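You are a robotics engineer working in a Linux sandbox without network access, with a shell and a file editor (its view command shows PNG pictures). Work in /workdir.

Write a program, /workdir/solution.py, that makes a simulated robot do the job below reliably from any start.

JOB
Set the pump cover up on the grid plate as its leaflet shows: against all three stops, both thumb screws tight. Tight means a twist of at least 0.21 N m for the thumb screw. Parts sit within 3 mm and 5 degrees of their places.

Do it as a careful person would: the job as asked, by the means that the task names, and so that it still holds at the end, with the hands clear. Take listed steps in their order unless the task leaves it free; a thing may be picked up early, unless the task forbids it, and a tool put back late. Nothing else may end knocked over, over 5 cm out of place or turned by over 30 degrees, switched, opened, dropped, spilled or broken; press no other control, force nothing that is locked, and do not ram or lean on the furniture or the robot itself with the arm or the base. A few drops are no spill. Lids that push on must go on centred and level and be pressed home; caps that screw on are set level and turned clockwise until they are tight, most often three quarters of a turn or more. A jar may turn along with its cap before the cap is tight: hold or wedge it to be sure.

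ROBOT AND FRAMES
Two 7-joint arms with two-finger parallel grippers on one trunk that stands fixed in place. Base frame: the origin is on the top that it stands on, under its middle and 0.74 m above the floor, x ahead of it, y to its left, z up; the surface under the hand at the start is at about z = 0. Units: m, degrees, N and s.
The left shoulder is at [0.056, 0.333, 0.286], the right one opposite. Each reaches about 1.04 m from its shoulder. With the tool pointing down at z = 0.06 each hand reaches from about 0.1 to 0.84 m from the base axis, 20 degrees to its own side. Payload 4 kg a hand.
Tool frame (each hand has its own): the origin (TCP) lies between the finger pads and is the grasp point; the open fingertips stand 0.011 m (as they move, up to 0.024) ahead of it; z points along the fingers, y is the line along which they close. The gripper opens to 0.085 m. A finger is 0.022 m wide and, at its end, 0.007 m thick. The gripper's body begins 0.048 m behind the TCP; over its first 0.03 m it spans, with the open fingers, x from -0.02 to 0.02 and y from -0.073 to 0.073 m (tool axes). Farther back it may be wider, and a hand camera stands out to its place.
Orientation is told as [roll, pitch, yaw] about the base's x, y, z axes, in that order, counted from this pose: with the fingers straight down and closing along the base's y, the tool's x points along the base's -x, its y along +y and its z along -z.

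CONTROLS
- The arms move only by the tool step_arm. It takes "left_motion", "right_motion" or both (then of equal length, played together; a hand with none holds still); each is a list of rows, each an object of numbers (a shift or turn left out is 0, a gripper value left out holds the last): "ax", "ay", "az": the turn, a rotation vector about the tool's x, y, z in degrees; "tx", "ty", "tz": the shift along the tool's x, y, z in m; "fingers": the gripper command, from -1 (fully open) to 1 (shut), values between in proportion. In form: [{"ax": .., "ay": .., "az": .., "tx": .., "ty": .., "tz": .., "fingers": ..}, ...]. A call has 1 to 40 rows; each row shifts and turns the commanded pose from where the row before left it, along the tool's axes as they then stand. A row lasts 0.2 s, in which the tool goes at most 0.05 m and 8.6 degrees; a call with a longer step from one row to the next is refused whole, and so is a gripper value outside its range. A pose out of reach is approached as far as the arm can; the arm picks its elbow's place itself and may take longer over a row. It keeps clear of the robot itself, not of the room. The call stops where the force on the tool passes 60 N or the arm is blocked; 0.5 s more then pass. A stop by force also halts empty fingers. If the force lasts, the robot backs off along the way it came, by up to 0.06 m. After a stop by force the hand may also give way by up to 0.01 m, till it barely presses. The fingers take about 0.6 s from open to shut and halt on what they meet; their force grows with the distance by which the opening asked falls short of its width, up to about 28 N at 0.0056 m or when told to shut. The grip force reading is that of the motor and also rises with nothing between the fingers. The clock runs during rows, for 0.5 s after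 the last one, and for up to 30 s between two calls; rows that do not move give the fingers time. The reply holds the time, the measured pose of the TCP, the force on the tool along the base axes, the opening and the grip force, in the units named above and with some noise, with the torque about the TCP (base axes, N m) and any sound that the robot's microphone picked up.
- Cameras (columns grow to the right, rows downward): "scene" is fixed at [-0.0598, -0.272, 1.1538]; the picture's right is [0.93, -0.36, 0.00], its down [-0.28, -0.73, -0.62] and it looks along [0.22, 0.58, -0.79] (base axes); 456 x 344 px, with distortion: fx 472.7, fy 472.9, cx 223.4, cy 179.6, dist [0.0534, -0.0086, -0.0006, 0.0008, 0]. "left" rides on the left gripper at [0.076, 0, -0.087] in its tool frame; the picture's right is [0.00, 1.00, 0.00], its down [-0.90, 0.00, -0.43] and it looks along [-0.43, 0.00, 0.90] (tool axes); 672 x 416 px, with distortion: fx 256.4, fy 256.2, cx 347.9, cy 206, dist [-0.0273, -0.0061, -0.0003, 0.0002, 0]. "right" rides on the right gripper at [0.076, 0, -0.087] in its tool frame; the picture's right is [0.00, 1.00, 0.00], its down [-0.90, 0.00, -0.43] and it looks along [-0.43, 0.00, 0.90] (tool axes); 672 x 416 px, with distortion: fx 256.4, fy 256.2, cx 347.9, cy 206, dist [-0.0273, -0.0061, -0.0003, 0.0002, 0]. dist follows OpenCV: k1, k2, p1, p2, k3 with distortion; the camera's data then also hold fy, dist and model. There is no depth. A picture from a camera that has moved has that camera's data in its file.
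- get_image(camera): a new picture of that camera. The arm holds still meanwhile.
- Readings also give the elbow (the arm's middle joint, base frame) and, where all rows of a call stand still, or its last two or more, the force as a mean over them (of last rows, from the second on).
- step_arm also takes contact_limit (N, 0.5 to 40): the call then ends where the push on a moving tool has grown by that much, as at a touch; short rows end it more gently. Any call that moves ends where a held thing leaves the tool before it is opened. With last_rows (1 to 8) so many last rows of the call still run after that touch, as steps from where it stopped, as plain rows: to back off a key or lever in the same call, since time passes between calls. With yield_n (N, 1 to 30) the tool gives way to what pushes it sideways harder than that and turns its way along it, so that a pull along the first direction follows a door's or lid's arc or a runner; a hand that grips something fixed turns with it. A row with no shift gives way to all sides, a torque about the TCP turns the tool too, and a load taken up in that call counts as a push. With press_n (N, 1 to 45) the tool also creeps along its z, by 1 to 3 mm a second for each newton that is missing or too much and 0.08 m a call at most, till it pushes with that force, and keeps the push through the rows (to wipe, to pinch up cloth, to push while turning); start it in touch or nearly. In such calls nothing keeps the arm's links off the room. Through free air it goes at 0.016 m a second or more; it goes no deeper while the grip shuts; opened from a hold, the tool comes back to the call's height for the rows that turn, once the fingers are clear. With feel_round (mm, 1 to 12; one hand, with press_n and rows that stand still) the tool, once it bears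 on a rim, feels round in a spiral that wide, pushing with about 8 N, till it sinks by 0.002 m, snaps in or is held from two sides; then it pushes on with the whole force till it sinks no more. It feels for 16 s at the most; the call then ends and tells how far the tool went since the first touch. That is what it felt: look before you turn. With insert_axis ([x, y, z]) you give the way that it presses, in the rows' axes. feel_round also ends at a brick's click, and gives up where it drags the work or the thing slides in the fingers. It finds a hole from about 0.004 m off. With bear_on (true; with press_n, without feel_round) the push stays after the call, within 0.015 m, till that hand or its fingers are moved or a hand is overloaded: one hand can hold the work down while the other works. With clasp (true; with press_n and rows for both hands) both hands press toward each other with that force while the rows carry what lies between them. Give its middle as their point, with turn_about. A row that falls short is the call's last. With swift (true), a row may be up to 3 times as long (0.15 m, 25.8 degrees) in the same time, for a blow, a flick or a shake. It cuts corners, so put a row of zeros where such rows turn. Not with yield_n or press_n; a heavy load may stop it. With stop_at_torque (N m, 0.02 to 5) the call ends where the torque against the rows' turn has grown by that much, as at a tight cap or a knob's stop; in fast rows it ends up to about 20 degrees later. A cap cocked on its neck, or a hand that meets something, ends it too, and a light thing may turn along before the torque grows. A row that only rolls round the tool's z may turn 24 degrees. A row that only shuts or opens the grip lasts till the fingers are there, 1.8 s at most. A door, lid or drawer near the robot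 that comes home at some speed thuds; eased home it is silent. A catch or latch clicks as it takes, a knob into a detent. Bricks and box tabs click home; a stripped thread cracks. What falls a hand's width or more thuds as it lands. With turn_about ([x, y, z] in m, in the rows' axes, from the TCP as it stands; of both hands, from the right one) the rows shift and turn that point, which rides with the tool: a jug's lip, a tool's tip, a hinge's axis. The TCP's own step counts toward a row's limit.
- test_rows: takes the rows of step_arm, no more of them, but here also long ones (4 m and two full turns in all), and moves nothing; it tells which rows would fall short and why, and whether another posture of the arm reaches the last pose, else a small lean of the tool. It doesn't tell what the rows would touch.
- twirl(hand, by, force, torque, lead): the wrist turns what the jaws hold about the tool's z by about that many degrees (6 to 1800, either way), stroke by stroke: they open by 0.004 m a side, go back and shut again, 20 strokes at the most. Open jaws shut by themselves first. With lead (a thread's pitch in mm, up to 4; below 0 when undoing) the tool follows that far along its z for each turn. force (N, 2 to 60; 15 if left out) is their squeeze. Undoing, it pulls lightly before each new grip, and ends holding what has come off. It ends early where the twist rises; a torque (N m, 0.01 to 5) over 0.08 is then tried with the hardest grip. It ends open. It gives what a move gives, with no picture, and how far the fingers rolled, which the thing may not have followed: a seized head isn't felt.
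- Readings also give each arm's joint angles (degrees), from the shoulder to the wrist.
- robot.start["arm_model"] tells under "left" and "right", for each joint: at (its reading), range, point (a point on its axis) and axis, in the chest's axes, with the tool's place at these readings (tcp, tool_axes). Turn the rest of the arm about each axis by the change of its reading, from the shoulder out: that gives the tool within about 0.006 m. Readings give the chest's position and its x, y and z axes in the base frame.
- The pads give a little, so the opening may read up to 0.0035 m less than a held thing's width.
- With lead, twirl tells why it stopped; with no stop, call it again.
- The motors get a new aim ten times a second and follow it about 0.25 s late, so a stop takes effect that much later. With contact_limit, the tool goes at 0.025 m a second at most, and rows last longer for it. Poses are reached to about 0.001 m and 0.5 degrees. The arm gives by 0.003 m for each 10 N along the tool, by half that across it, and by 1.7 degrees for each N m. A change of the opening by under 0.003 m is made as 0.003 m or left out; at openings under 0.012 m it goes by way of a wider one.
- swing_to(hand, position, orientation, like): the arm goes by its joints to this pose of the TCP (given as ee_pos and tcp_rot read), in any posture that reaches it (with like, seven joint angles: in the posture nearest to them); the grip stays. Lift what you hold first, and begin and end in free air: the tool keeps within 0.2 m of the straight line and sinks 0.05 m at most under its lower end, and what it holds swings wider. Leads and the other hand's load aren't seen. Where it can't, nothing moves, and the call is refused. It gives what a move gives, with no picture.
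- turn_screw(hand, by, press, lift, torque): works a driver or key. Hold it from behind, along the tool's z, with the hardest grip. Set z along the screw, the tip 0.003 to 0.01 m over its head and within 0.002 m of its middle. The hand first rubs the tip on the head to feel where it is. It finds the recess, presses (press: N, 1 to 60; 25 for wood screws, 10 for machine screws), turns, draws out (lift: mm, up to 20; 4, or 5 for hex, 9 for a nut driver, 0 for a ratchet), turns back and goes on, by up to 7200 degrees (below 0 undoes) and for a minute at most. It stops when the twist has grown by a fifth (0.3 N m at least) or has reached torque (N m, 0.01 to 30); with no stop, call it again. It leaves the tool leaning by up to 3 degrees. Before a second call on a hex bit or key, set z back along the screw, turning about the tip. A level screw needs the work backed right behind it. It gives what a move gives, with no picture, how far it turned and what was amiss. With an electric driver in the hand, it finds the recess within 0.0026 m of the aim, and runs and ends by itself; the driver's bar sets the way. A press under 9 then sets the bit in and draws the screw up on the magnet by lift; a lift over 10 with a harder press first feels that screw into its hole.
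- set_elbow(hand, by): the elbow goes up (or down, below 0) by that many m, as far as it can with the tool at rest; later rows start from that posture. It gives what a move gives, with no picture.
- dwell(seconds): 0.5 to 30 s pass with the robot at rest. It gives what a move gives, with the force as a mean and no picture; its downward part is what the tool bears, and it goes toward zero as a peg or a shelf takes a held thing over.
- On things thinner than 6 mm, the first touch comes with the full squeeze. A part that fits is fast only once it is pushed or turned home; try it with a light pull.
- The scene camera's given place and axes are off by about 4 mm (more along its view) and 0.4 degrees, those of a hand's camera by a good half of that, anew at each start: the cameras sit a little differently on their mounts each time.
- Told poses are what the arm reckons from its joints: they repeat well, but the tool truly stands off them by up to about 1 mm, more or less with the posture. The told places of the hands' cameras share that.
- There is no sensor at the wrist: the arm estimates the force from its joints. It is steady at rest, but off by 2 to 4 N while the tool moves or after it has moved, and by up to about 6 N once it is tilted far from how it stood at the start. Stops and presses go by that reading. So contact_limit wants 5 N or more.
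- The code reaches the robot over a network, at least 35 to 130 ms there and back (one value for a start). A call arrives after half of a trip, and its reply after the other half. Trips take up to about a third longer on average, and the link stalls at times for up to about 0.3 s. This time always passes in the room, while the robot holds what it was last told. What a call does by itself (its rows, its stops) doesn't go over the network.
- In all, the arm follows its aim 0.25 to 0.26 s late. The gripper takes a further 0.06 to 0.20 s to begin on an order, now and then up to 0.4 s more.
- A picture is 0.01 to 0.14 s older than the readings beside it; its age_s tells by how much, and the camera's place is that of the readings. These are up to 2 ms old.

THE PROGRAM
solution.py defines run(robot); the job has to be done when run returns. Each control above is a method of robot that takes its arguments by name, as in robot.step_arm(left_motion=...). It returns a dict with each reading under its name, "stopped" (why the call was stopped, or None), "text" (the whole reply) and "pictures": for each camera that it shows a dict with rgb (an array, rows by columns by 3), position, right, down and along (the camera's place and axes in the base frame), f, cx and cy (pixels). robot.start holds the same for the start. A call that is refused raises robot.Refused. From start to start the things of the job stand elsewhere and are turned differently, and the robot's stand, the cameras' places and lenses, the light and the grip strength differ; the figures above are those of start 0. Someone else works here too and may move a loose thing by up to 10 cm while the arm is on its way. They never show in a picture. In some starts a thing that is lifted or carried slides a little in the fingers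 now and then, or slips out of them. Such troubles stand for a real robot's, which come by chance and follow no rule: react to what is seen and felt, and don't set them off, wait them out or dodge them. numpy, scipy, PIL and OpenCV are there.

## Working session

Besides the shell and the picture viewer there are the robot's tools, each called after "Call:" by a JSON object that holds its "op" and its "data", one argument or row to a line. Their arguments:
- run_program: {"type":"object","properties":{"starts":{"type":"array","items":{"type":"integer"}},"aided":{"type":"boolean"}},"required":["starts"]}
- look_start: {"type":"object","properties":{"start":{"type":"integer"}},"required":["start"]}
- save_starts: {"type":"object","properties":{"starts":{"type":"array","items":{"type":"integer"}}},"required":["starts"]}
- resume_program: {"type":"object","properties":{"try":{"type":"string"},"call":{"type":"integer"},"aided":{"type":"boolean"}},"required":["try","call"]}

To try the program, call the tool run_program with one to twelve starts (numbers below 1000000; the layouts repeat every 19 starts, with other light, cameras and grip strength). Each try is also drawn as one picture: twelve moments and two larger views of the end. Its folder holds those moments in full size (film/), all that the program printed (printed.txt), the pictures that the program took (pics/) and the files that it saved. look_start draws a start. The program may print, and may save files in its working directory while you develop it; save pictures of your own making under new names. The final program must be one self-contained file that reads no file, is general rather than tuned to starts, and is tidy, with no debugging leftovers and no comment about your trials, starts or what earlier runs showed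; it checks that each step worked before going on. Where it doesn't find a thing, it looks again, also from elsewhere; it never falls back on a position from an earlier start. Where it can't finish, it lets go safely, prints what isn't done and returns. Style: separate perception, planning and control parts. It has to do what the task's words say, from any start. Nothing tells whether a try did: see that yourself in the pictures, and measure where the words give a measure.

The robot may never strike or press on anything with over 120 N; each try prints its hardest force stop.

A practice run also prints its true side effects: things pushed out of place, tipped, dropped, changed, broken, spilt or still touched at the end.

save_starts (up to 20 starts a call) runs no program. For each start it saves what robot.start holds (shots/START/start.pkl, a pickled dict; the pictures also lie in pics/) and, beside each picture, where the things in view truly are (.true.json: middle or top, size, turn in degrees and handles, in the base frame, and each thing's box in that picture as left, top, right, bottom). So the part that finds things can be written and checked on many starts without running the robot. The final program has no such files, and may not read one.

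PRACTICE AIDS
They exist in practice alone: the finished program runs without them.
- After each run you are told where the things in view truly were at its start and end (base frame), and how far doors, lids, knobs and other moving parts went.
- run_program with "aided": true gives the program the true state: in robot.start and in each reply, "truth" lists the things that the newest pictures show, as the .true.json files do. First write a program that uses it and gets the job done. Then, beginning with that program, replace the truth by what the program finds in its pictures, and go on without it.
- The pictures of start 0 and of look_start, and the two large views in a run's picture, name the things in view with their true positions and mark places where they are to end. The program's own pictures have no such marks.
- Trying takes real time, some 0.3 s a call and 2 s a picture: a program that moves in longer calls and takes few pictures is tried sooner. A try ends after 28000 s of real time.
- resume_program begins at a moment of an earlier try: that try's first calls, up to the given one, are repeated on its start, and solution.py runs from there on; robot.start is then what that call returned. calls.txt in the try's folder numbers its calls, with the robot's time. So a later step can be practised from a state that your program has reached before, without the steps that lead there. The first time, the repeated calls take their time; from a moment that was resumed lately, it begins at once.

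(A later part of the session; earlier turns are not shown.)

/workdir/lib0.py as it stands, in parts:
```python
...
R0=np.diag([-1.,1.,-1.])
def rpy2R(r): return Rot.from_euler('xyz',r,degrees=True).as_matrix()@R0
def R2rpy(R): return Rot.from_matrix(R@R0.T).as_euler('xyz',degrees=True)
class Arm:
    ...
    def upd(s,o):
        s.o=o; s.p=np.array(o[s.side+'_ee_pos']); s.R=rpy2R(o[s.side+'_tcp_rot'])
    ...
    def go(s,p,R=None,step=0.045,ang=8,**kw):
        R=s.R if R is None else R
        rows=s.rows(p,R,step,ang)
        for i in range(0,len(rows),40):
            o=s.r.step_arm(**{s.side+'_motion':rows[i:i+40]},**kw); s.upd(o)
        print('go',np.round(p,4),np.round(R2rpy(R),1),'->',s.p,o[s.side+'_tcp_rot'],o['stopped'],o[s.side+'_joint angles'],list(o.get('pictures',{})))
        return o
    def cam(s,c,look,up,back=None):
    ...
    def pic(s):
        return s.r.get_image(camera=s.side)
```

View /workdir/v/a.png

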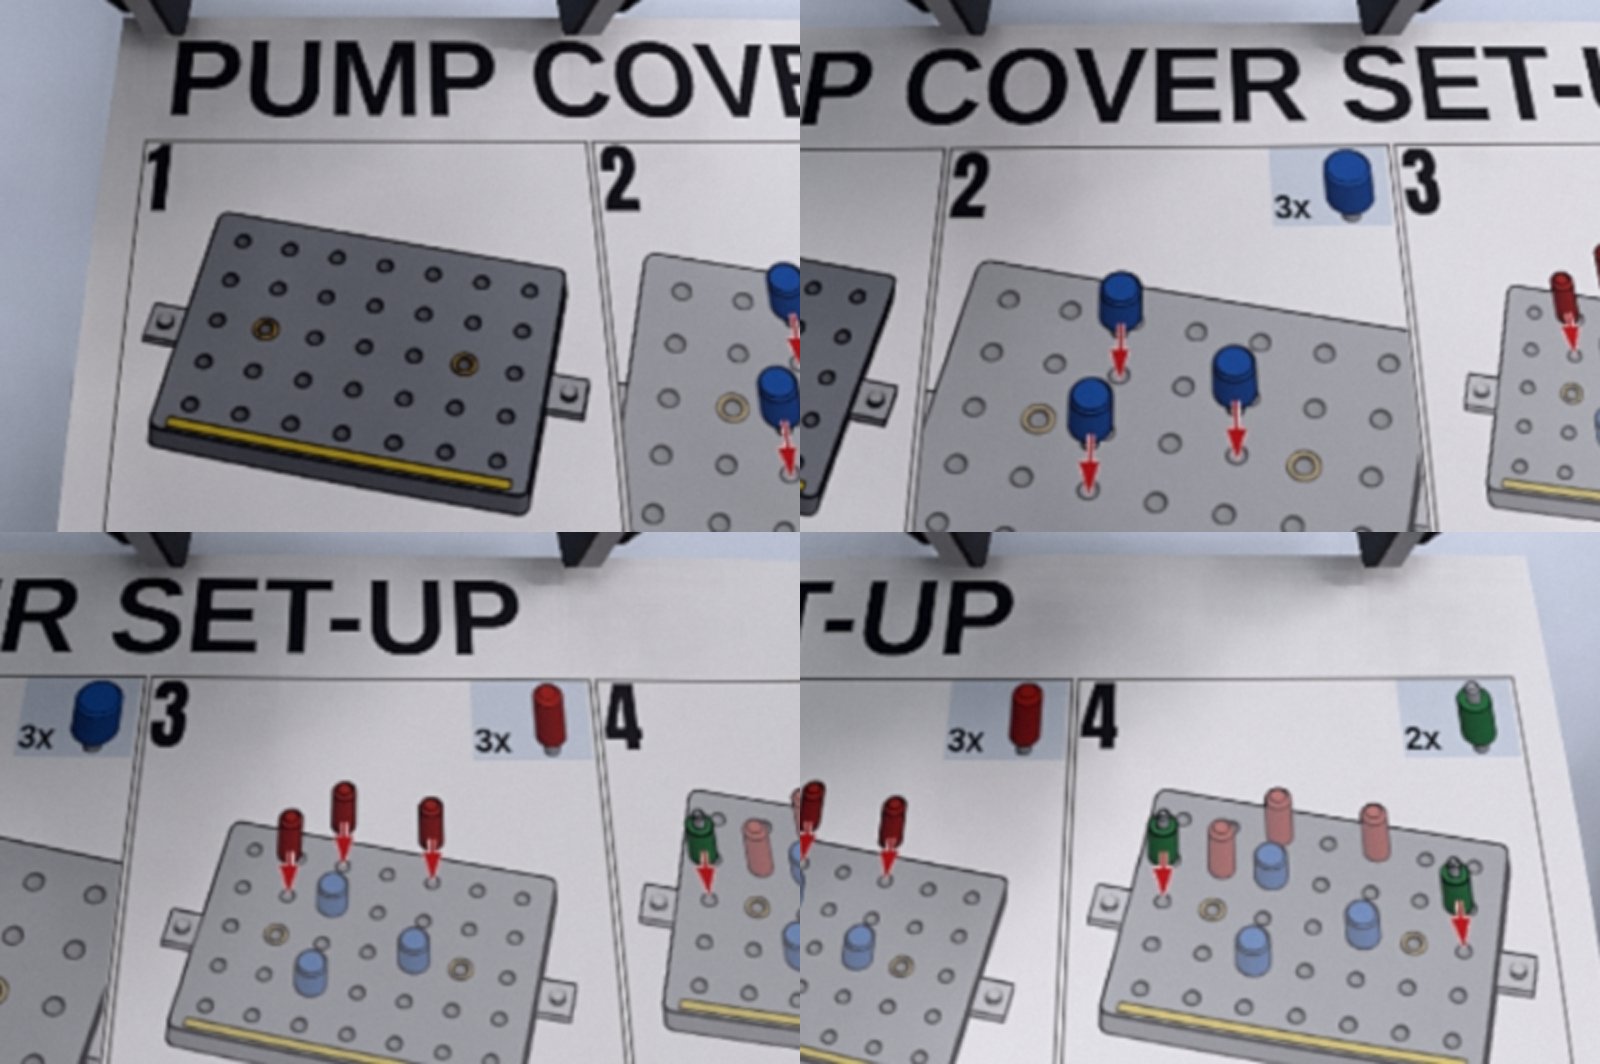

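View /workdir/v/b.png

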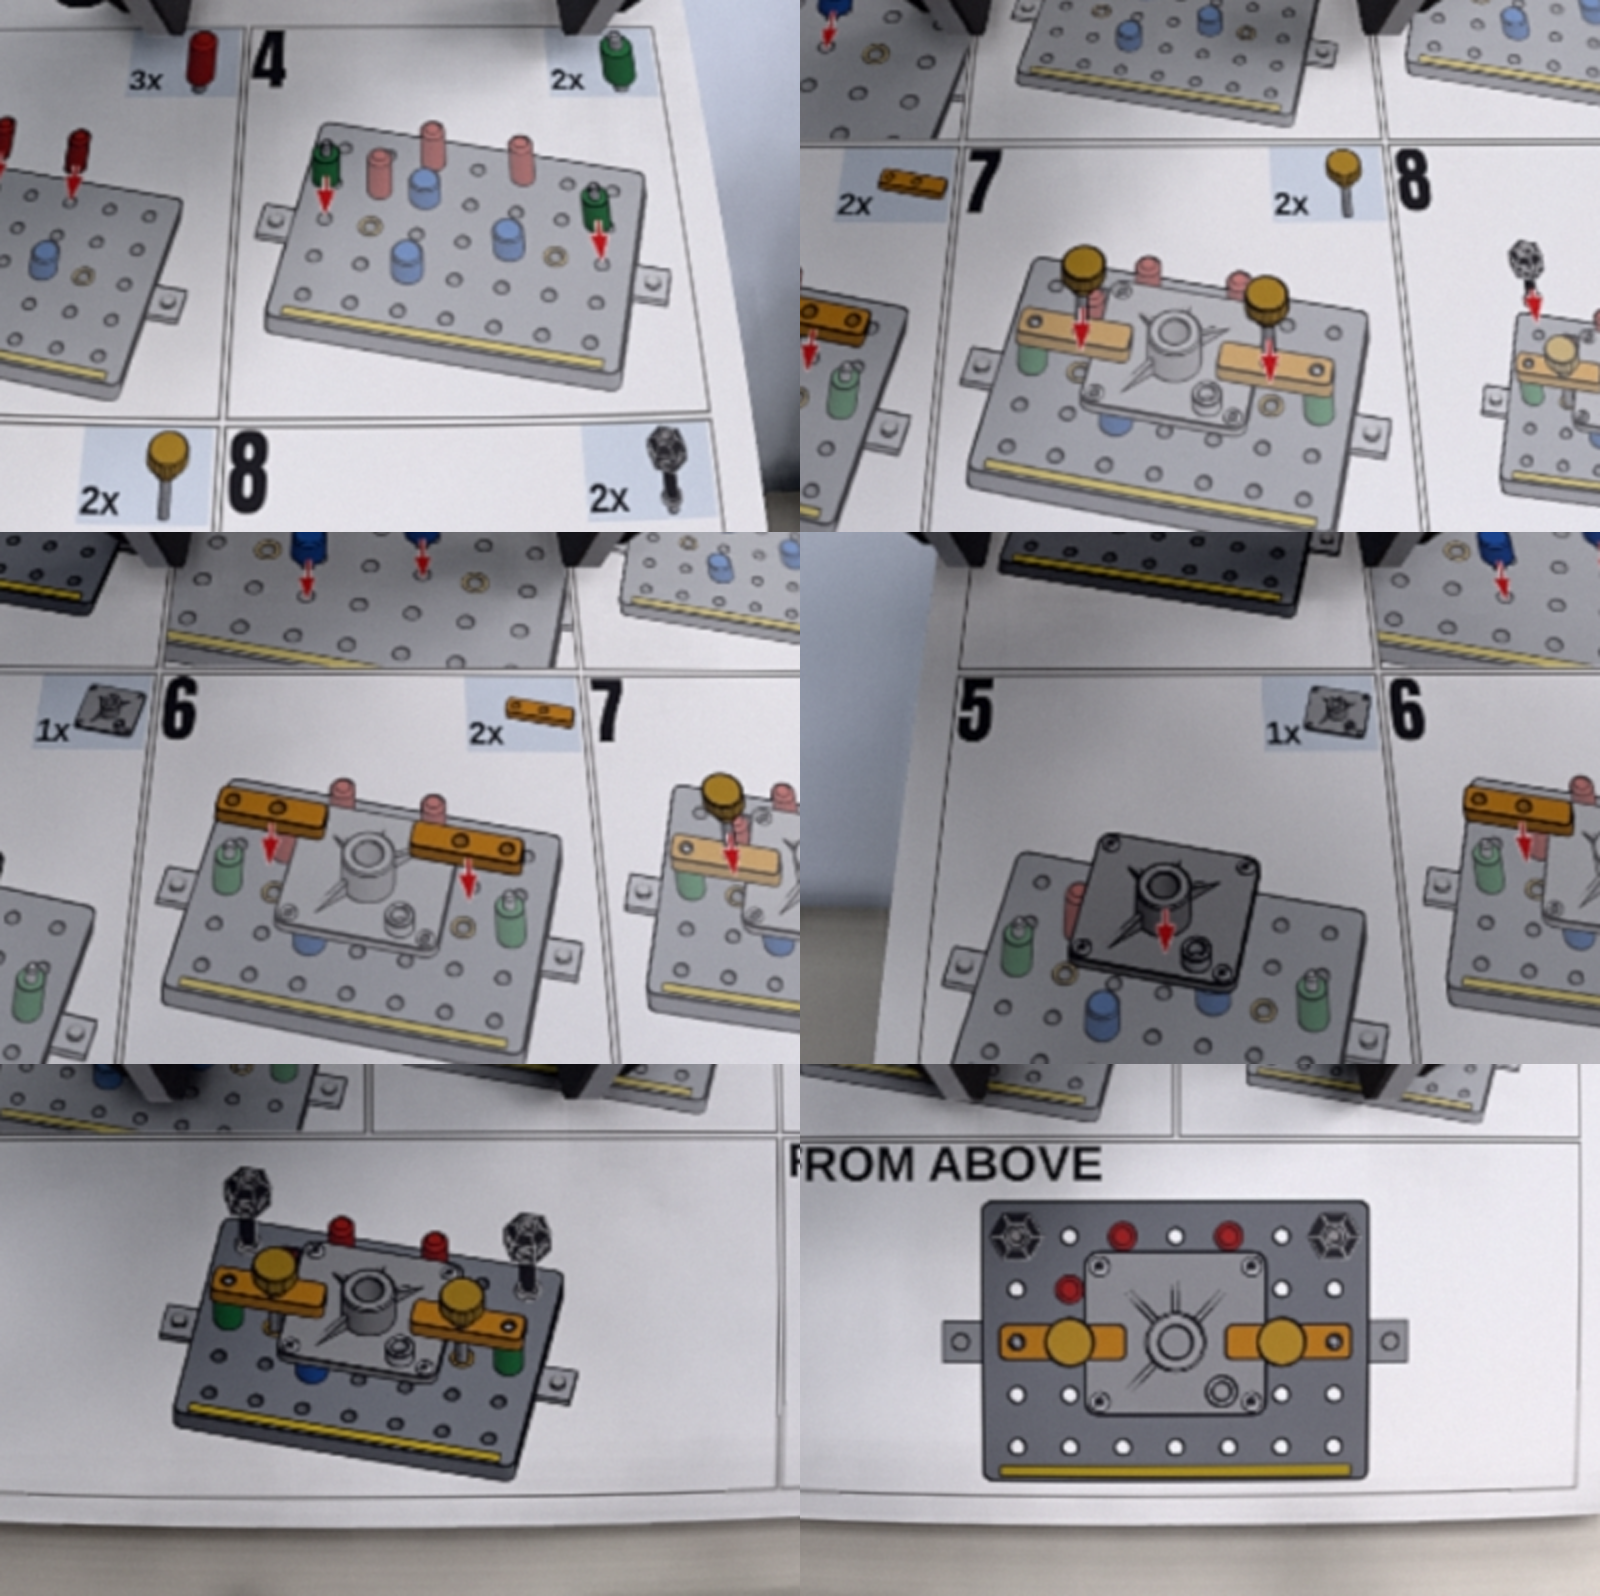

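```bash
cd /workdir
cat > solution.py <<'EOF'
exec(open('/workdir/lib0.py').read())
import time
def run(robot):
    t=time.time()
    L=Arm(robot,'left'); R=Arm(robot,'right')
    o=R.go([0.35,-0.25,0.40])
    L.go([0.35,0.12,0.33])
    p,Rr=R.cam([0.35,-0.16,0.42],[0,1,0.0],[0,0,1])
    print(p,R2rpy(Rr))
    p,Rr=R.cam([0.35,-0.16,0.42],[0,1,0.0],[0,0,-1])
    print(p,R2rpy(Rr))
    try:
        o=robot.test_rows(right_motion=[dict(tx=1.0),dict(az=170),dict(ty=-0.5)]); print(o)
    except robot.Refused as e: print('ref',e)
    o=robot.swing_to(hand='right',position=list(p),orientation=list(R2rpy(Rr))); print(o['text']); R.upd(o)
    print(time.time()-t)
    R.pic()
    print(time.time()-t)
    L.go([0.35,0.12,0.33],rpy2R([0,0,90])); R.pic()
    o=robot.step_arm(left_motion=[dict(fingers=0.5)]); print(o['text']);R.pic()
    L.go([0.35,0.12,0.33],rpy2R([0,0,0])); R.pic()
    print(time.time()-t)
    o=robot.dwell(seconds=20)
    print(time.time()-t)
    o=robot.get_image(camera='left'); print({k:(v if k!='pictures' else {a:b for a,b in v['left'].items() if a!='rgb'}) for k,v in o.items()})
    import os; print(os.getcwd(), os.cpu_count())
EOF
```

```text
(no output)
```

Call:
{"op": "run_program", "data": {
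  "starts": [1]
}}

```text
start 1: the program ran to its end; ended at 43 s after 13 calls; force stops 0; side effects: none; picture: runs/005_start1/film.png
truly, at the start (base frame, m): blue rest middle [0.286, 0.386, 0.017], turned 88.0 degrees; blue rest middle [0.154, 0.086, 0.017], turned -24.0 degrees; blue rest middle [0.277, 0.232, 0.017], turned 100.0 degrees; red stop middle [0.197, 0.121, 0.026], turned -165.0 degrees; red stop middle [0.124, 0.218, 0.026], turned -39.0 degrees; red stop middle [0.404, 0.195, 0.026], turned 102.0 degrees; cast pump cover middle [0.475, 0.07, 0.017], turned -90.0 degrees; green heel post middle [0.231, -0.085, 0.026], turned 37.0 degrees; target tower middle [0.164, -0.196, 0.041], turned -161.0 degrees; clamp strap middle [0.487, 0.206, 0.006], turned -36.0 degrees; green heel post middle [0.431, -0.006, 0.026], turned -115.0 degrees; target tower middle [0.433, -0.095, 0.041], turned -96.0 degrees; clamp strap middle [0.494, -0.161, 0.006], turned 139.0 degrees; thumb screw middle [0.29, -0.071, 0.01], turned 76.0 degrees; thumb screw middle [0.308, -0.22, 0.01], turned 145.0 degrees; set-up leaflet middle [0.642, 0.07, 0.133], turned -90.0 degrees
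truly, at the end (base frame, m): blue rest middle [0.286, 0.386, 0.017], turned 88.0 degrees; blue rest middle [0.154, 0.086, 0.017], turned -24.0 degrees; blue rest middle [0.277, 0.232, 0.017], turned 100.0 degrees; red stop middle [0.197, 0.121, 0.026], turned -165.0 degrees; red stop middle [0.124, 0.218, 0.026], turned -39.0 degrees; red stop middle [0.404, 0.195, 0.026], turned 102.0 degrees; cast pump cover middle [0.475, 0.07, 0.017], turned -90.0 degrees; green heel post middle [0.231, -0.085, 0.026], turned 37.0 degrees; target tower middle [0.164, -0.196, 0.041], turned -161.0 degrees; clamp strap middle [0.487, 0.206, 0.006], turned -36.0 degrees; green heel post middle [0.431, -0.006, 0.026], turned -115.0 degrees; target tower middle [0.433, -0.095, 0.041], turned -96.0 degrees; clamp strap middle [0.494, -0.161, 0.006], turned 139.0 degrees; thumb screw middle [0.29, -0.071, 0.01], turned 76.0 degrees; thumb screw middle [0.308, -0.22, 0.01], turned 145.0 degrees; rest and stop holder middle [0.323, 0.29, 0.01], turned -90.0 degrees
reaches the last pose from here)', 'right hand would fall short': 'row 1, 2, 3 (row 1: joint 6 at its end (1 is at the shoulder); short by 0.124 m and 0.0 degrees; no clear posture reaches the last pose from here)', 'pictures': {}}
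time: 17.2
left_ee_pos: [0.3496, 0.1205, 0.3303]
left_tcp_rot: [0.1, 0.0, 0.0]
left_ft_force: [-0.8, 1.1, -1.5]
left_moment: [-0.25, 0.02, -0.12]
left_opening: 0.0851
left_grip_force: 0.1
left_joint angles: [-94.5, -51.7, -62.3, 93.6, -47.3, 108.9, -154.7]
left_elbow: [0.077, -0.0042, 0.5421]
right_ee_pos: [0.3503, -0.0481, 0.4518]
right_tcp_rot: [-0.6, -64.5, 90.5]
right_ft_force: [-2.2, 0.8, 1.5]
right_moment: [-0.23, -0.07, -0.55]
right_opening: 0.0851
right_grip_force: 0.1
right_joint angles: [-1.2, 0.0, -1.5, 112.8, -66.4, 80.0, -69.1]
right_elbow: [0.0601, -0.3349, 0.707]
chest position: [0.0001, 0.0, 0.2856]
chest axes: [[1.0, 0.0, 0.0], [0.0, 1.0, 0.0], [0.0, 0.0, 1.0]]
9.005891799926758
9.833441257476807
go [0.35 0.12 0.33] [ 0.  0. 90.] -> [0.3499 0.1216 0.3293] [0.1, -0.2, 28.8] None [-99.6, -59.1, -54.3, 93.9, -51.8, 117.5, -175.4] []
time: 20.4
left_ee_pos: [0.3496, 0.1217, 0.3294]
left_tcp_rot: [0.1, -0.1, 28.7]
left_ft_force: [-0.5, 0.1, -2.3]
left_mean force: [-0.44, -0.05, -2.17]
left_moment: [-0.06, -0.01, -0.02]
left_opening: 0.0211
left_grip_force: 0.1
left_joint angles: [-99.5, -59.0, -54.4, 94.0, -51.8, 117.4, -175.3]
left_elbow: [0.112, -0.0301, 0.498]
right_ee_pos: [0.3504, -0.048, 0.4517]
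right_tcp_rot: [-0.6, -64.5, 90.5]
right_ft_force: [-2.1, 0.8, 1.4]
right_mean force: [-2.18, 0.8, 1.43]
right_moment: [-0.23, -0.06, -0.53]
right_opening: 0.0851
right_grip_force: 0.0
right_joint angles: [-1.2, 0.0, -1.5, 112.8, -66.4, 80.0, -69.1]
right_elbow: [0.0601, -0.3349, 0.707]
left joints allow a turn about the tool's z of: [360.0, 0.0]
chest position: [0.0001, 0.0, 0.2856]
chest axes: [[1.0, 0.0, 0.0], [0.0, 1.0, 0.0], [0.0, 0.0, 1.0]]
go [0.35 0.12 0.33] [0. 0. 0.] -> [0.3494 0.12   0.3302] [-0.3, 0.2, -0.1] None [-94.3, -50.9, -63.2, 93.6, -47.0, 108.4, -155.1] []
13.724165916442871
21.567540645599365
{'stopped': None, 'text': 'taken', 'taken': '', 'pictures': {'position': array([0.2742, 0.1205, 0.4178]), 'right': array([-0.0025,  1.    , -0.004 ]), 'down': array([0.9045, 0.0039, 0.4264]), 'along': array([ 0.4264, -0.0026, -0.9045]), 'f': 256.4, 'cx': 347.9, 'cy': 206.0, 'fy': 256.2, 'dist': array([-0.0273, -0.0061, -0.0003,  0.0002,  0.    ]), 'model': 'radial', 'age_s': 0.031}}
/workdir/runs/005_start1 2
```

```bash
cd /workdir; head -c 1500 runs/005_start1/printed.txt; cat runs/005_start1/calls.txt; python3 -c "
import cv2,numpy as np,json,glob
fs=sorted(glob.glob('runs/005_start1/pics/*right.png'))[1:]
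print(fs)
ims=[cv2.rotate(cv2.imread(f),cv2.ROTATE_180) for f in fs]
im=np.vstack([np.hstack(ims[:2]),np.hstack(ims[2:4])])
cv2.imwrite('v/a.png',im)
"
```

```text
go [ 0.35 -0.25  0.4 ] [0. 0. 0.] -> [ 0.3511 -0.2502  0.3997] [0.0, 0.0, 0.1] None [7.4, -1.5, -7.3, 90.9, -0.2, 90.6, 165.3] []
go [0.35 0.12 0.33] [0.1 0.  0. ] -> [0.3496 0.1204 0.3303] [0.2, -0.1, 0.0] None [-94.4, -51.8, -62.3, 93.5, -47.2, 108.9, -154.7] []
[ 0.35       -0.04875675  0.38885616] [180.          64.50093684  90.        ]
[ 0.35       -0.04875675  0.45114384] [  0.         -64.50093684  90.        ]
{'stopped': None, 'text': 'right hand would fall short: row 1, 2, 3 (row 1: joint 6 at its end (1 is at the shoulder); short by 0.124 m and 0.0 degrees; no clear posture reaches the last pose from here)', 'right hand would fall short': 'row 1, 2, 3 (row 1: joint 6 at its end (1 is at the shoulder); short by 0.124 m and 0.0 degrees; no clear posture reaches the last pose from here)', 'pictures': {}}
time: 17.2
left_ee_pos: [0.3496, 0.1205, 0.3303]
left_tcp_rot: [0.1, 0.0, 0.0]
left_ft_force: [-0.8, 1.1, -1.5]
left_moment: [-0.25, 0.02, -0.12]
left_opening: 0.0851
left_grip_force: 0.1
left_joint angles: [-94.5, -51.7, -62.3, 93.6, -47.3, 108.9, -154.7]
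left_elbow: [0.077, -0.0042, 0.5421]
right_ee_pos: [0.3503, -0.0481, 0.4518]
right_tcp_rot: [-0.6, -64.5, 90.5]
right_ft_force: [-2.2, 0.8, 1.5]
right_moment: [-0.23, -0.07, -0.55]
right_opening: 0.0851
right_grip_force: 0.1
right_joint angles: [-1.2, 0.0, -1.5, 112.8, -66.4, 80.0, -69.1]
right_elbow: [0.0601, -0.3349, 0.707]
chest position: [0.0001, 0.0, 0.2856]
chest axes: [[1.0, 0.0, 0.0], [0.0, 1.0, 0.0], [0.0,1 2.7 s step_arm
2 4.7 s step_arm
3 4.7 s test_rows
4 17.2 s swing_to
5 17.3 s get_image
6 18.9 s step_arm
7 19.0 s get_image
8 20.4 s step_arm
9 20.5 s get_image
10 21.9 s step_arm
11 21.9 s get_image
12 42.5 s dwell
13 42.6 s get_image
['runs/005_start1/pics/006_right.png', 'runs/005_start1/pics/008_right.png', 'runs/005_start1/pics/010_right.png', 'runs/005_start1/pics/012_right.png']
```

View /workdir/v/a.png

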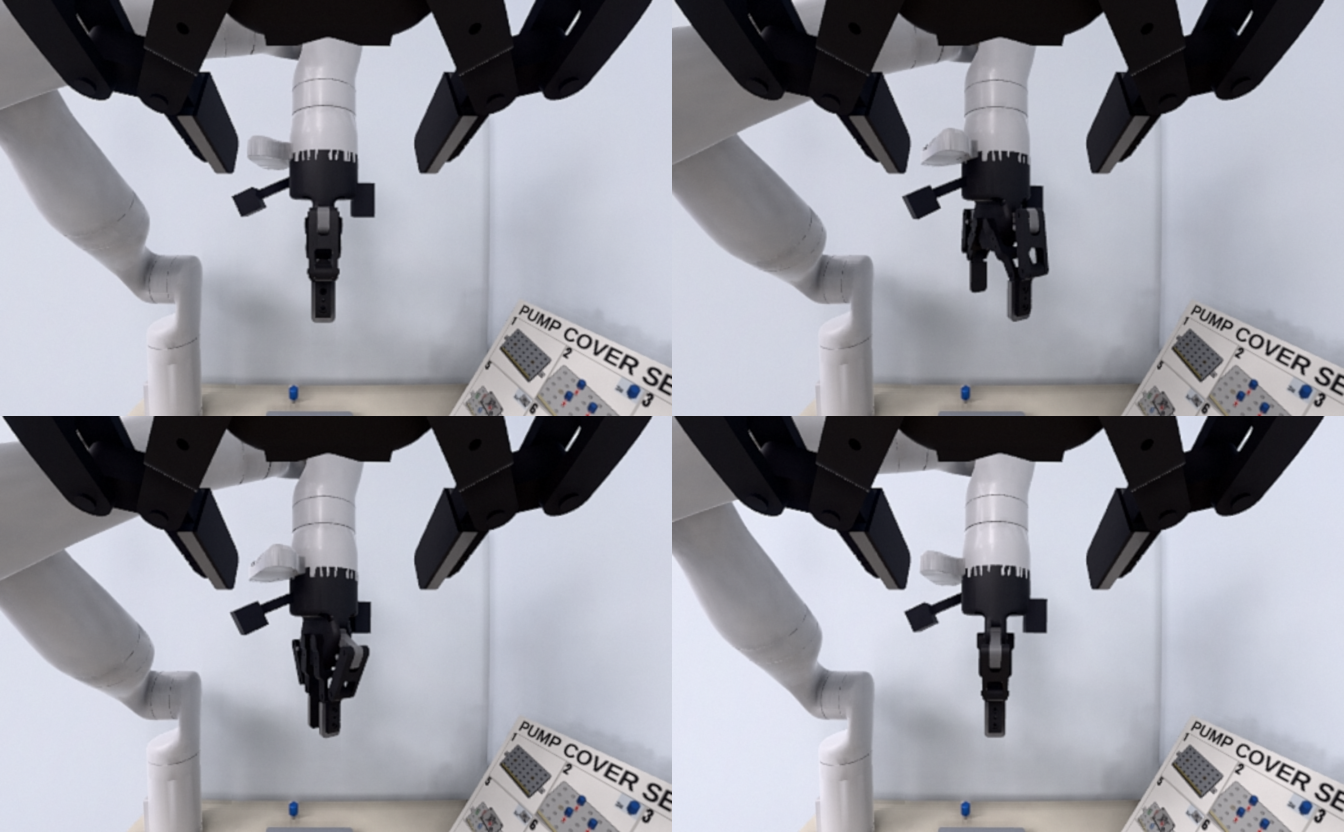

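```bash
cd /workdir
cat > kin0.py <<'EOF'
import numpy as np, pickle
from scipy.spatial.transform import Rotation as Rot
exec(open('/workdir/lib0.py').read())
d=pickle.load(open('shots/1/start.pkl','rb'))
def fk(m,q,chest):
    R=np.eye(3);t=np.zeros(3);P=[];A=[]
    for i in range(7):
        a=np.array(m['axis'][i]);a/=np.linalg.norm(a);p=np.array(m['point'][i])
        P.append(R@p+t+chest);A.append(R@a)
        Ri=Rot.from_rotvec(a*np.radians(q[i]-m['at'][i])).as_matrix()
        t=R@(p-Ri@p)+t;R=R@Ri
    return R@np.array(m['tcp'])+t+chest,R@np.array(m['tool_axes']).T,np.array(P),np.array(A)
ch=np.array(d['chest position'])
np.set_printoptions(precision=4,suppress=True,linewidth=150)
for side in ['left','right']:
    m=d['arm_model'][side]
    p,R,P,A=fk(m,np.zeros(7),ch); print(side,p,R,P,A,sep='\n')
m=d['arm_model']['left']
print(fk(m,[-104.6, -79.5, -68.2, 76.5, -87.9, 63.5, -175.6],ch)[0],[ 0.6824,-0.053,0.2769])
print(fk(m,[-98.3, -86.0, -78.1, 91.5, -92.1, 67.7, -168.7],ch)[0],[ 0.5902,-0.0304,0.1128])
def track(m,q,p1,R1,n=100):
    q=np.array(q,float);p0,R0_,_,_=fk(m,q,ch)
    rv=Rot.from_matrix(R1@R0_.T).as_rotvec()
    for i in range(1,n+1):
        p,R,P,A=fk(m,q,ch)
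        e=np.r_[p0+(p1-p0)*i/n-p,Rot.from_matrix(Rot.from_rotvec(rv*i/n).as_matrix()@R0_@R.T).as_rotvec()]
        J=np.vstack([np.cross(A,p-P).T,A.T])
        q+=np.degrees(np.linalg.pinv(J)@e)
    return q.round(1)
print(track(m,d['left_joint angles'],np.array([0.35,0.15,0.33]),R0),[-96.7,-51.4,-60.4,96.0,-45.6,108.4,-149.0])
print(track(m,[-96.7,-51.4,-60.4,96.0,-45.6,108.4,-149.0],np.array([0.4,0.07,0.25]),rpy2R([0,-30,0])),[-83.6, -76.5, -50.2, 115.5, -72.5, 91.5, -152.0])
print(track(m,[-91.1, -81.1, -57.5, 114.4, -85.2, 84.9, -149.8],np.array([0.33,0.07,0.16]),rpy2R([0,25,0])),[-108.0, -63.5, -92.5, 93.8, -54.9, 109.3, -158.4])
m=d['arm_model']['right']
print(track(m,d['right_joint angles'],np.array([0.35,-0.35,0.35]),R0),[-71.6, 37.1, -113.4, 100.2, 33.7, 95.1, 136.7])
print(track(m,d['right_joint angles'],np.array([0.35,-0.25,0.4]),R0),[7.4, -1.5, -7.3, 90.9, -0.2, 90.6, 165.3])
for s in range(19):
    d=pickle.load(open(f'shots/{s}/start.pkl','rb'))
    print(s,d['left_joint angles'],d['right_joint angles'],d['arm_model']['left']['point'][0],d['chest position'])
EOF
python3 kin0.py
```

```text
left
[0.0601 0.3287 1.3302]
[[-1.      0.0001  0.0001]
 [-0.0001 -1.     -0.0001]
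 [ 0.0001 -0.0001  1.    ]]
[[0.0601 0.33   0.1573]
 [0.0601 0.3354 0.2856]
 [0.0601 0.3418 0.496 ]
 [0.0601 0.3355 0.7064]
 [0.0602 0.329  0.9148]
 [0.0602 0.3288 1.0207]
 [0.0601 0.3286 1.1881]]
[[ 0.      0.     -1.    ]
 [ 0.0001  1.      0.    ]
 [ 0.      0.      1.    ]
 [-0.      1.      0.0001]
 [ 0.     -0.0001  1.    ]
 [-0.      1.      0.0001]
 [ 0.0001 -0.0001  1.    ]]
right
[ 0.06   -0.3287  1.3303]
[[-1.      0.0001 -0.    ]
 [-0.0001 -1.     -0.    ]
 [-0.     -0.      1.    ]]
[[ 0.0601 -0.33    0.1573]
 [ 0.0601 -0.3354  0.2856]
 [ 0.0601 -0.3417  0.496 ]
 [ 0.0601 -0.3354  0.7064]
 [ 0.06   -0.329   0.9148]
 [ 0.06   -0.3288  1.0208]
 [ 0.06   -0.3287  1.1883]]
[[ 0.      0.      1.    ]
 [-0.      1.      0.    ]
 [-0.0001 -0.     -1.    ]
 [-0.0001  1.      0.    ]
 [ 0.0001  0.0001 -1.    ]
 [-0.0001  1.      0.0001]
 [ 0.      0.     -1.    ]]
[ 0.683  -0.0527  0.2771] [0.6824, -0.053, 0.2769]
[ 0.5902 -0.0308  0.1121] [0.5902, -0.0304, 0.1128]
[ -98.6  -53.9  -57.8   96.2  -47.2  111.4 -146.1] [-96.7, -51.4, -60.4, 96.0, -45.6, 108.4, -149.0]
[ -80.9  -73.3  -53.7  115.8  -70.9   86.  -153.4] [-83.6, -76.5, -50.2, 115.5, -72.5, 91.5, -152.0]
[-108.   -72.1  -81.6   93.7  -60.   119.4 -152.2] [-108.0, -63.5, -92.5, 93.8, -54.9, 109.3, -158.4]
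[ -2.3  -2.8   1.8 101.3   0.1  81.5 184.1] [-71.6, 37.1, -113.4, 100.2, 33.7, 95.1, 136.7]
[  9.3  -1.7  -5.6  91.1  -0.2  90.6 165.1] [7.4, -1.5, -7.3, 90.9, -0.2, 90.6, 165.3]
0 [-55.6, 5.3, 18.4, 95.5, -1.7, 79.5, -105.7] [46.2, 37.7, -0.6, 56.5, 0.4, 85.8, 133.2] [0.06, 0.33, -0.1283] [-0.0001, -0.0001, 0.2858]
1 [-128.8, -40.2, -70.8, 92.0, -38.3, 100.6, -125.1] [29.2, 29.1, -12.5, 79.2, 6.3, 72.4, 138.0] [0.06, 0.33, -0.1283] [0.0001, 0.0, 0.2856]
2 [-55.2, 5.5, 19.0, 96.7, -1.8, 78.1, -105.6] [46.9, 38.9, -0.1, 60.7, 0.0, 80.5, 133.1] [0.06, 0.33, -0.1283] [-0.0001, -0.0, 0.2857]
3 [-67.9, -30.6, -42.6, 123.6, -20.5, 80.5, -147.0] [44.8, 20.3, -1.5, 80.7, 0.5, 78.9, 133.8] [0.06, 0.33, -0.1283] [-0.0002, -0.0, 0.2856]
4 [-70.3, -28.4, -52.3, 122.7, -22.7, 76.7, -152.9] [43.6, 20.7, -2.9, 84.3, 1.2, 74.9, 133.4] [0.06, 0.33, -0.1283] [0.0002, -0.0, 0.2858]
5 [-90.8, -23.6, -55.7, 112.8, -19.6, 81.6, -139.6] [44.3, 18.9, -1.0, 77.7, 0.3, 83.5, 134.7] [0.06, 0.33, -0.1283] [-0.0, -0.0, 0.2858]
6 [4.8, 18.6, 38.7, 96.0, -12.3, 69.7, -143.2] [52.4, 25.1, 4.2, 76.2, -1.8, 78.7, 131.7] [0.06, 0.33, -0.1283] [0.0, 0.0001, 0.2859]
7 [-51.6, 5.9, 23.4, 99.4, -2.5, 75.2, -104.6] [49.5, 26.6, -0.7, 80.6, 0.3, 72.8, 129.8] [0.06, 0.33, -0.1283] [-0.0, 0.0001, 0.2859]
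8 [15.0, 5.4, 23.7, 101.1, -2.3, 74.0, -170.9] [20.2, 26.4, -21.6, 81.1, 9.9, 74.2, 137.5] [0.06, 0.33, -0.1283] [0.0001, -0.0001, 0.2861]
9 [-57.4, 9.7, 17.6, 108.7, -3.3, 62.1, -103.8] [45.4, 25.3, -4.0, 85.0, 1.8, 69.8, 130.3] [0.06, 0.33, -0.1283] [-0.0002, 0.0001, 0.2859]
10 [-96.8, -27.1, -57.6, 115.3, -22.8, 80.6, -133.9] [52.3, 28.2, 1.3, 77.8, -0.6, 74.0, 129.0] [0.06, 0.33, -0.1283] [-0.0002, -0.0001, 0.2859]
11 [-56.5, -30.4, -28.4, 119.6, -13.9, 87.7, -147.9] [49.3, 24.2, -0.5, 69.8, 0.2, 86.1, 130.3] [0.06, 0.33, -0.1283] [0.0001, 0.0001, 0.2859]
12 [7.4, 20.0, 44.2, 83.0, -13.9, 82.5, -143.1] [48.1, 24.4, -0.1, 82.8, 0.0, 72.8, 131.8] [0.06, 0.33, -0.1283] [0.0, 0.0, 0.2859]
13 [-62.3, -30.5, -34.9, 119.8, -16.8, 86.1, -147.6] [47.5, 21.6, 0.9, 79.2, -0.3, 79.2, 133.4] [0.06, 0.33, -0.1283] [-0.0, 0.0, 0.2858]
14 [21.8, 9.6, 29.7, 105.3, -5.2, 66.5, -170.4] [33.2, 14.7, -10.2, 84.6, 2.6, 80.9, 136.4] [0.06, 0.33, -0.1283] [-0.0001, -0.0001, 0.2858]
15 [-105.8, -34.2, -66.2, 115.7, -31.5, 81.2, -130.8] [39.3, 18.5, -6.1, 85.4, 2.0, 76.2, 134.5] [0.06, 0.33, -0.1283] [-0.0002, 0.0001, 0.2859]
16 [7.8, 4.3, 15.5, 96.2, -1.2, 79.8, -172.1] [42.6, 19.5, -2.7, 84.7, 0.9, 75.8, 134.6] [0.06, 0.33, -0.1283] [-0.0001, 0.0, 0.2858]
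17 [-129.8, -46.3, -75.3, 104.8, -44.4, 90.0, -119.3] [46.5, 22.7, -1.2, 81.0, 0.5, 76.3, 132.3] [0.06, 0.33, -0.1283] [-0.0001, -0.0, 0.2859]
18 [-99.4, -27.3, -64.2, 117.5, -25.0, 76.4, -136.1] [51.6, 25.5, 2.3, 75.1, -1.0, 79.3, 130.7] [0.06, 0.33, -0.1283] [-0.0, -0.0001, 0.2859]
```

```bash
cd /workdir; cat > ortho0.py <<'EOF'
import numpy as np, pickle, cv2
def proj(c,P):
    R=np.array([c['right'],c['down'],c['along']]); X=(P-c['position'])@R.T
    z=np.maximum(X[...,2],1e-3); x=X[...,0]/z;y=X[...,1]/z;r2=x*x+y*y;k1,k2,p1,p2,_=c['dist']
    g=1+k1*r2+k2*r2*r2
    u=c['f']*(x*g+2*p1*x*y+p2*(r2+2*x*x))+c['cx'];v=c['fy']*(y*g+p1*(r2+2*y*y)+2*p2*x*y)+c['cy']
    bad=(X[...,2]<0.01)|(r2>3)
    return np.where(bad,-99,u).astype('f4'),np.where(bad,-99,v).astype('f4')
res=0.003
xs=np.arange(0.95,-0.2,-res);ys=np.arange(1.05,-0.4,-res)
P=np.stack(np.meshgrid(xs,ys,indexing='ij')+(np.zeros((len(xs),len(ys))),),-1)
ims=[]
for s in [0,1,9,13,18,6]:
    d=pickle.load(open(f'shots/{s}/start.pkl','rb'))
    for k in ['scene','left']:
        c=d['pictures'][k];u,v=proj(c,P)
        im=cv2.remap(c['rgb'][:,:,::-1].copy(),u,v,1)
        for x in np.arange(-0.1,0.91,0.1):
            r=int((0.95-x)/res);im[r,::4]=(0,0,255);cv2.putText(im,f'{x:.1f}',(0,r),0,0.35,(0,0,255))
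        for y in np.arange(-0.3,1.01,0.1):
            r=int((1.05-y)/res);im[::4,r]=(0,0,255);cv2.putText(im,f'{y:.1f}',(r-8,10),0,0.35,(0,0,255))
        cv2.putText(im,f'{s}',(30,40),0,0.8,(0,255,255))
        ims.append(im)
cv2.imwrite('v/a.png',np.vstack([np.hstack(ims[i:i+4]) for i in range(0,12,4)]))
EOF
python3 ortho0.py
```

```text
(no output)
```

View /workdir/v/a.png

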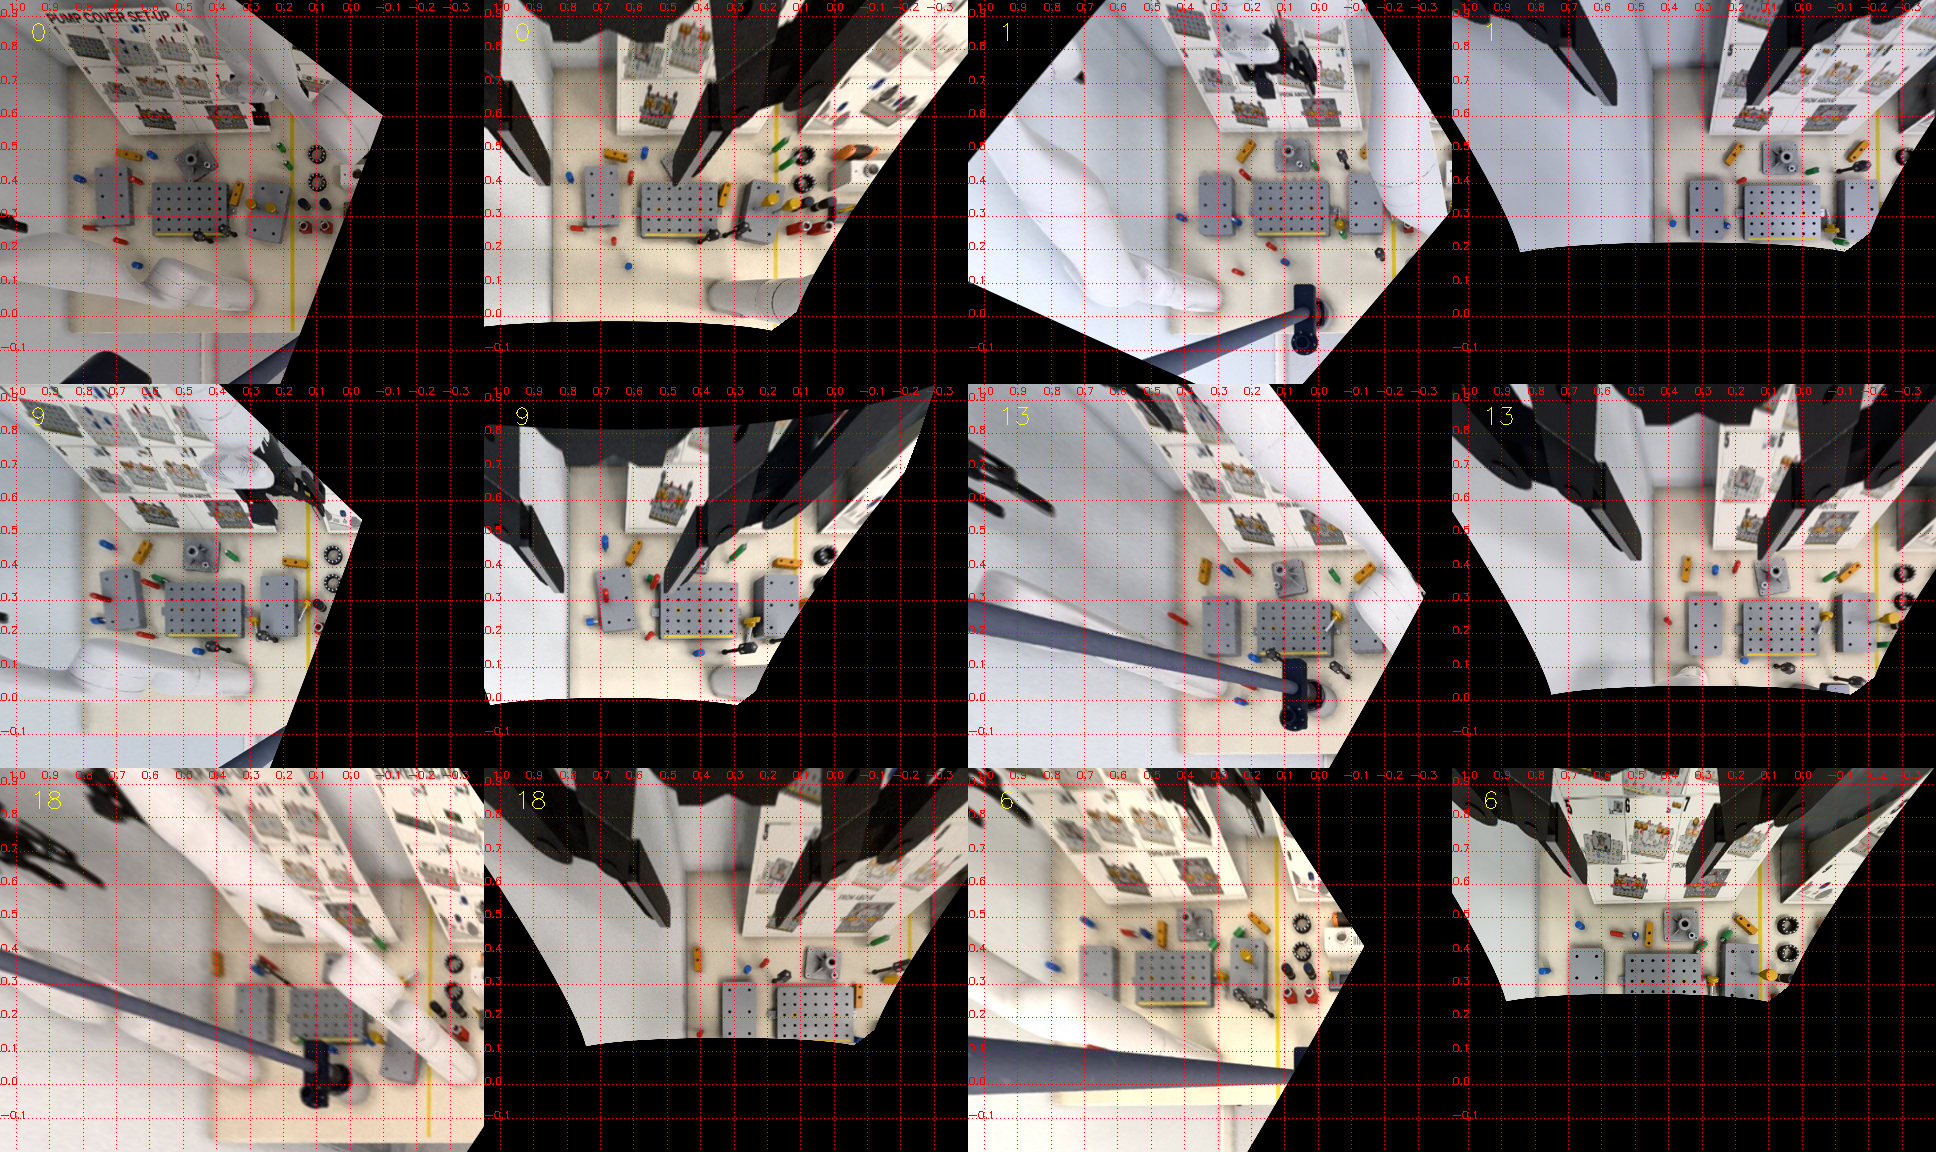

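```bash
cd /workdir
cat > tri0.py <<'EOF'
import numpy as np, pickle, cv2
np.set_printoptions(precision=3,suppress=True)
def cam(s,k='scene'): return pickle.load(open(f'shots/{s}/start.pkl','rb'))['pictures'][k]
def ray(c,u,v):
    K=np.array([[c['f'],0,c['cx']],[0,c['fy'],c['cy']],[0,0,1]])
    x,y=cv2.undistortPoints(np.array([[[u,v]]],float),K,np.array(c['dist']))[0,0]
    d=x*np.array(c['right'])+y*np.array(c['down'])+np.array(c['along']);return np.array(c['position']),d/np.linalg.norm(d)
def tri(L):
    A=0;b=0
    for o,d in L:
        M=np.eye(3)-np.outer(d,d);A=A+M;b=b+M@o
    p=np.linalg.solve(A,b);return p,np.array([np.linalg.norm(np.cross(p-o,d)) for o,d in L])
if __name__=='__main__':
    print('top',tri([ray(cam(7),160,140),ray(cam(18),128,34),ray(cam(10),155,97)]))
    print('head',tri([ray(cam(7),167,71),ray(cam(10),160,50)]))
    print('bottom',tri([ray(cam(7),228,298),ray(cam(18),193,226),ray(cam(10),183,190),ray(cam(1),152,277),ray(cam(13),222,255),ray(cam(16),187,280)]))
    print('bracket back',tri([ray(cam(7),205,318),ray(cam(1),120,303),ray(cam(13),180,274),ray(cam(16),140,296)]))
    print('bracket front',tri([ray(cam(7),253,293),ray(cam(1),185,258),ray(cam(13),252,247),ray(cam(16),225,260)]))
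    ims=[cv2.resize(cam(s)['rgb'][:,:,::-1],None,fx=2,fy=2,interpolation=cv2.INTER_CUBIC) for s in [10,16,15,18]]
    cv2.imwrite('v/a.png',np.vstack([np.hstack(ims[:2]),np.hstack(ims[2:])]))
EOF
python3 tri0.py
```

```text
top (array([-0.114,  0.141,  0.639]), array([0.015, 0.045, 0.034]))
head (array([-0.125,  0.035,  0.841]), array([0.002, 0.002]))
bottom (array([-0.006, -0.002,  0.108]), array([0.014, 0.019, 0.019, 0.01 , 0.012, 0.008]))
bracket back (array([-0.079,  0.013,  0.082]), array([0.008, 0.005, 0.003, 0.009]))
bracket front (array([ 0.076, -0.002,  0.095]), array([0.006, 0.002, 0.006, 0.007]))
```

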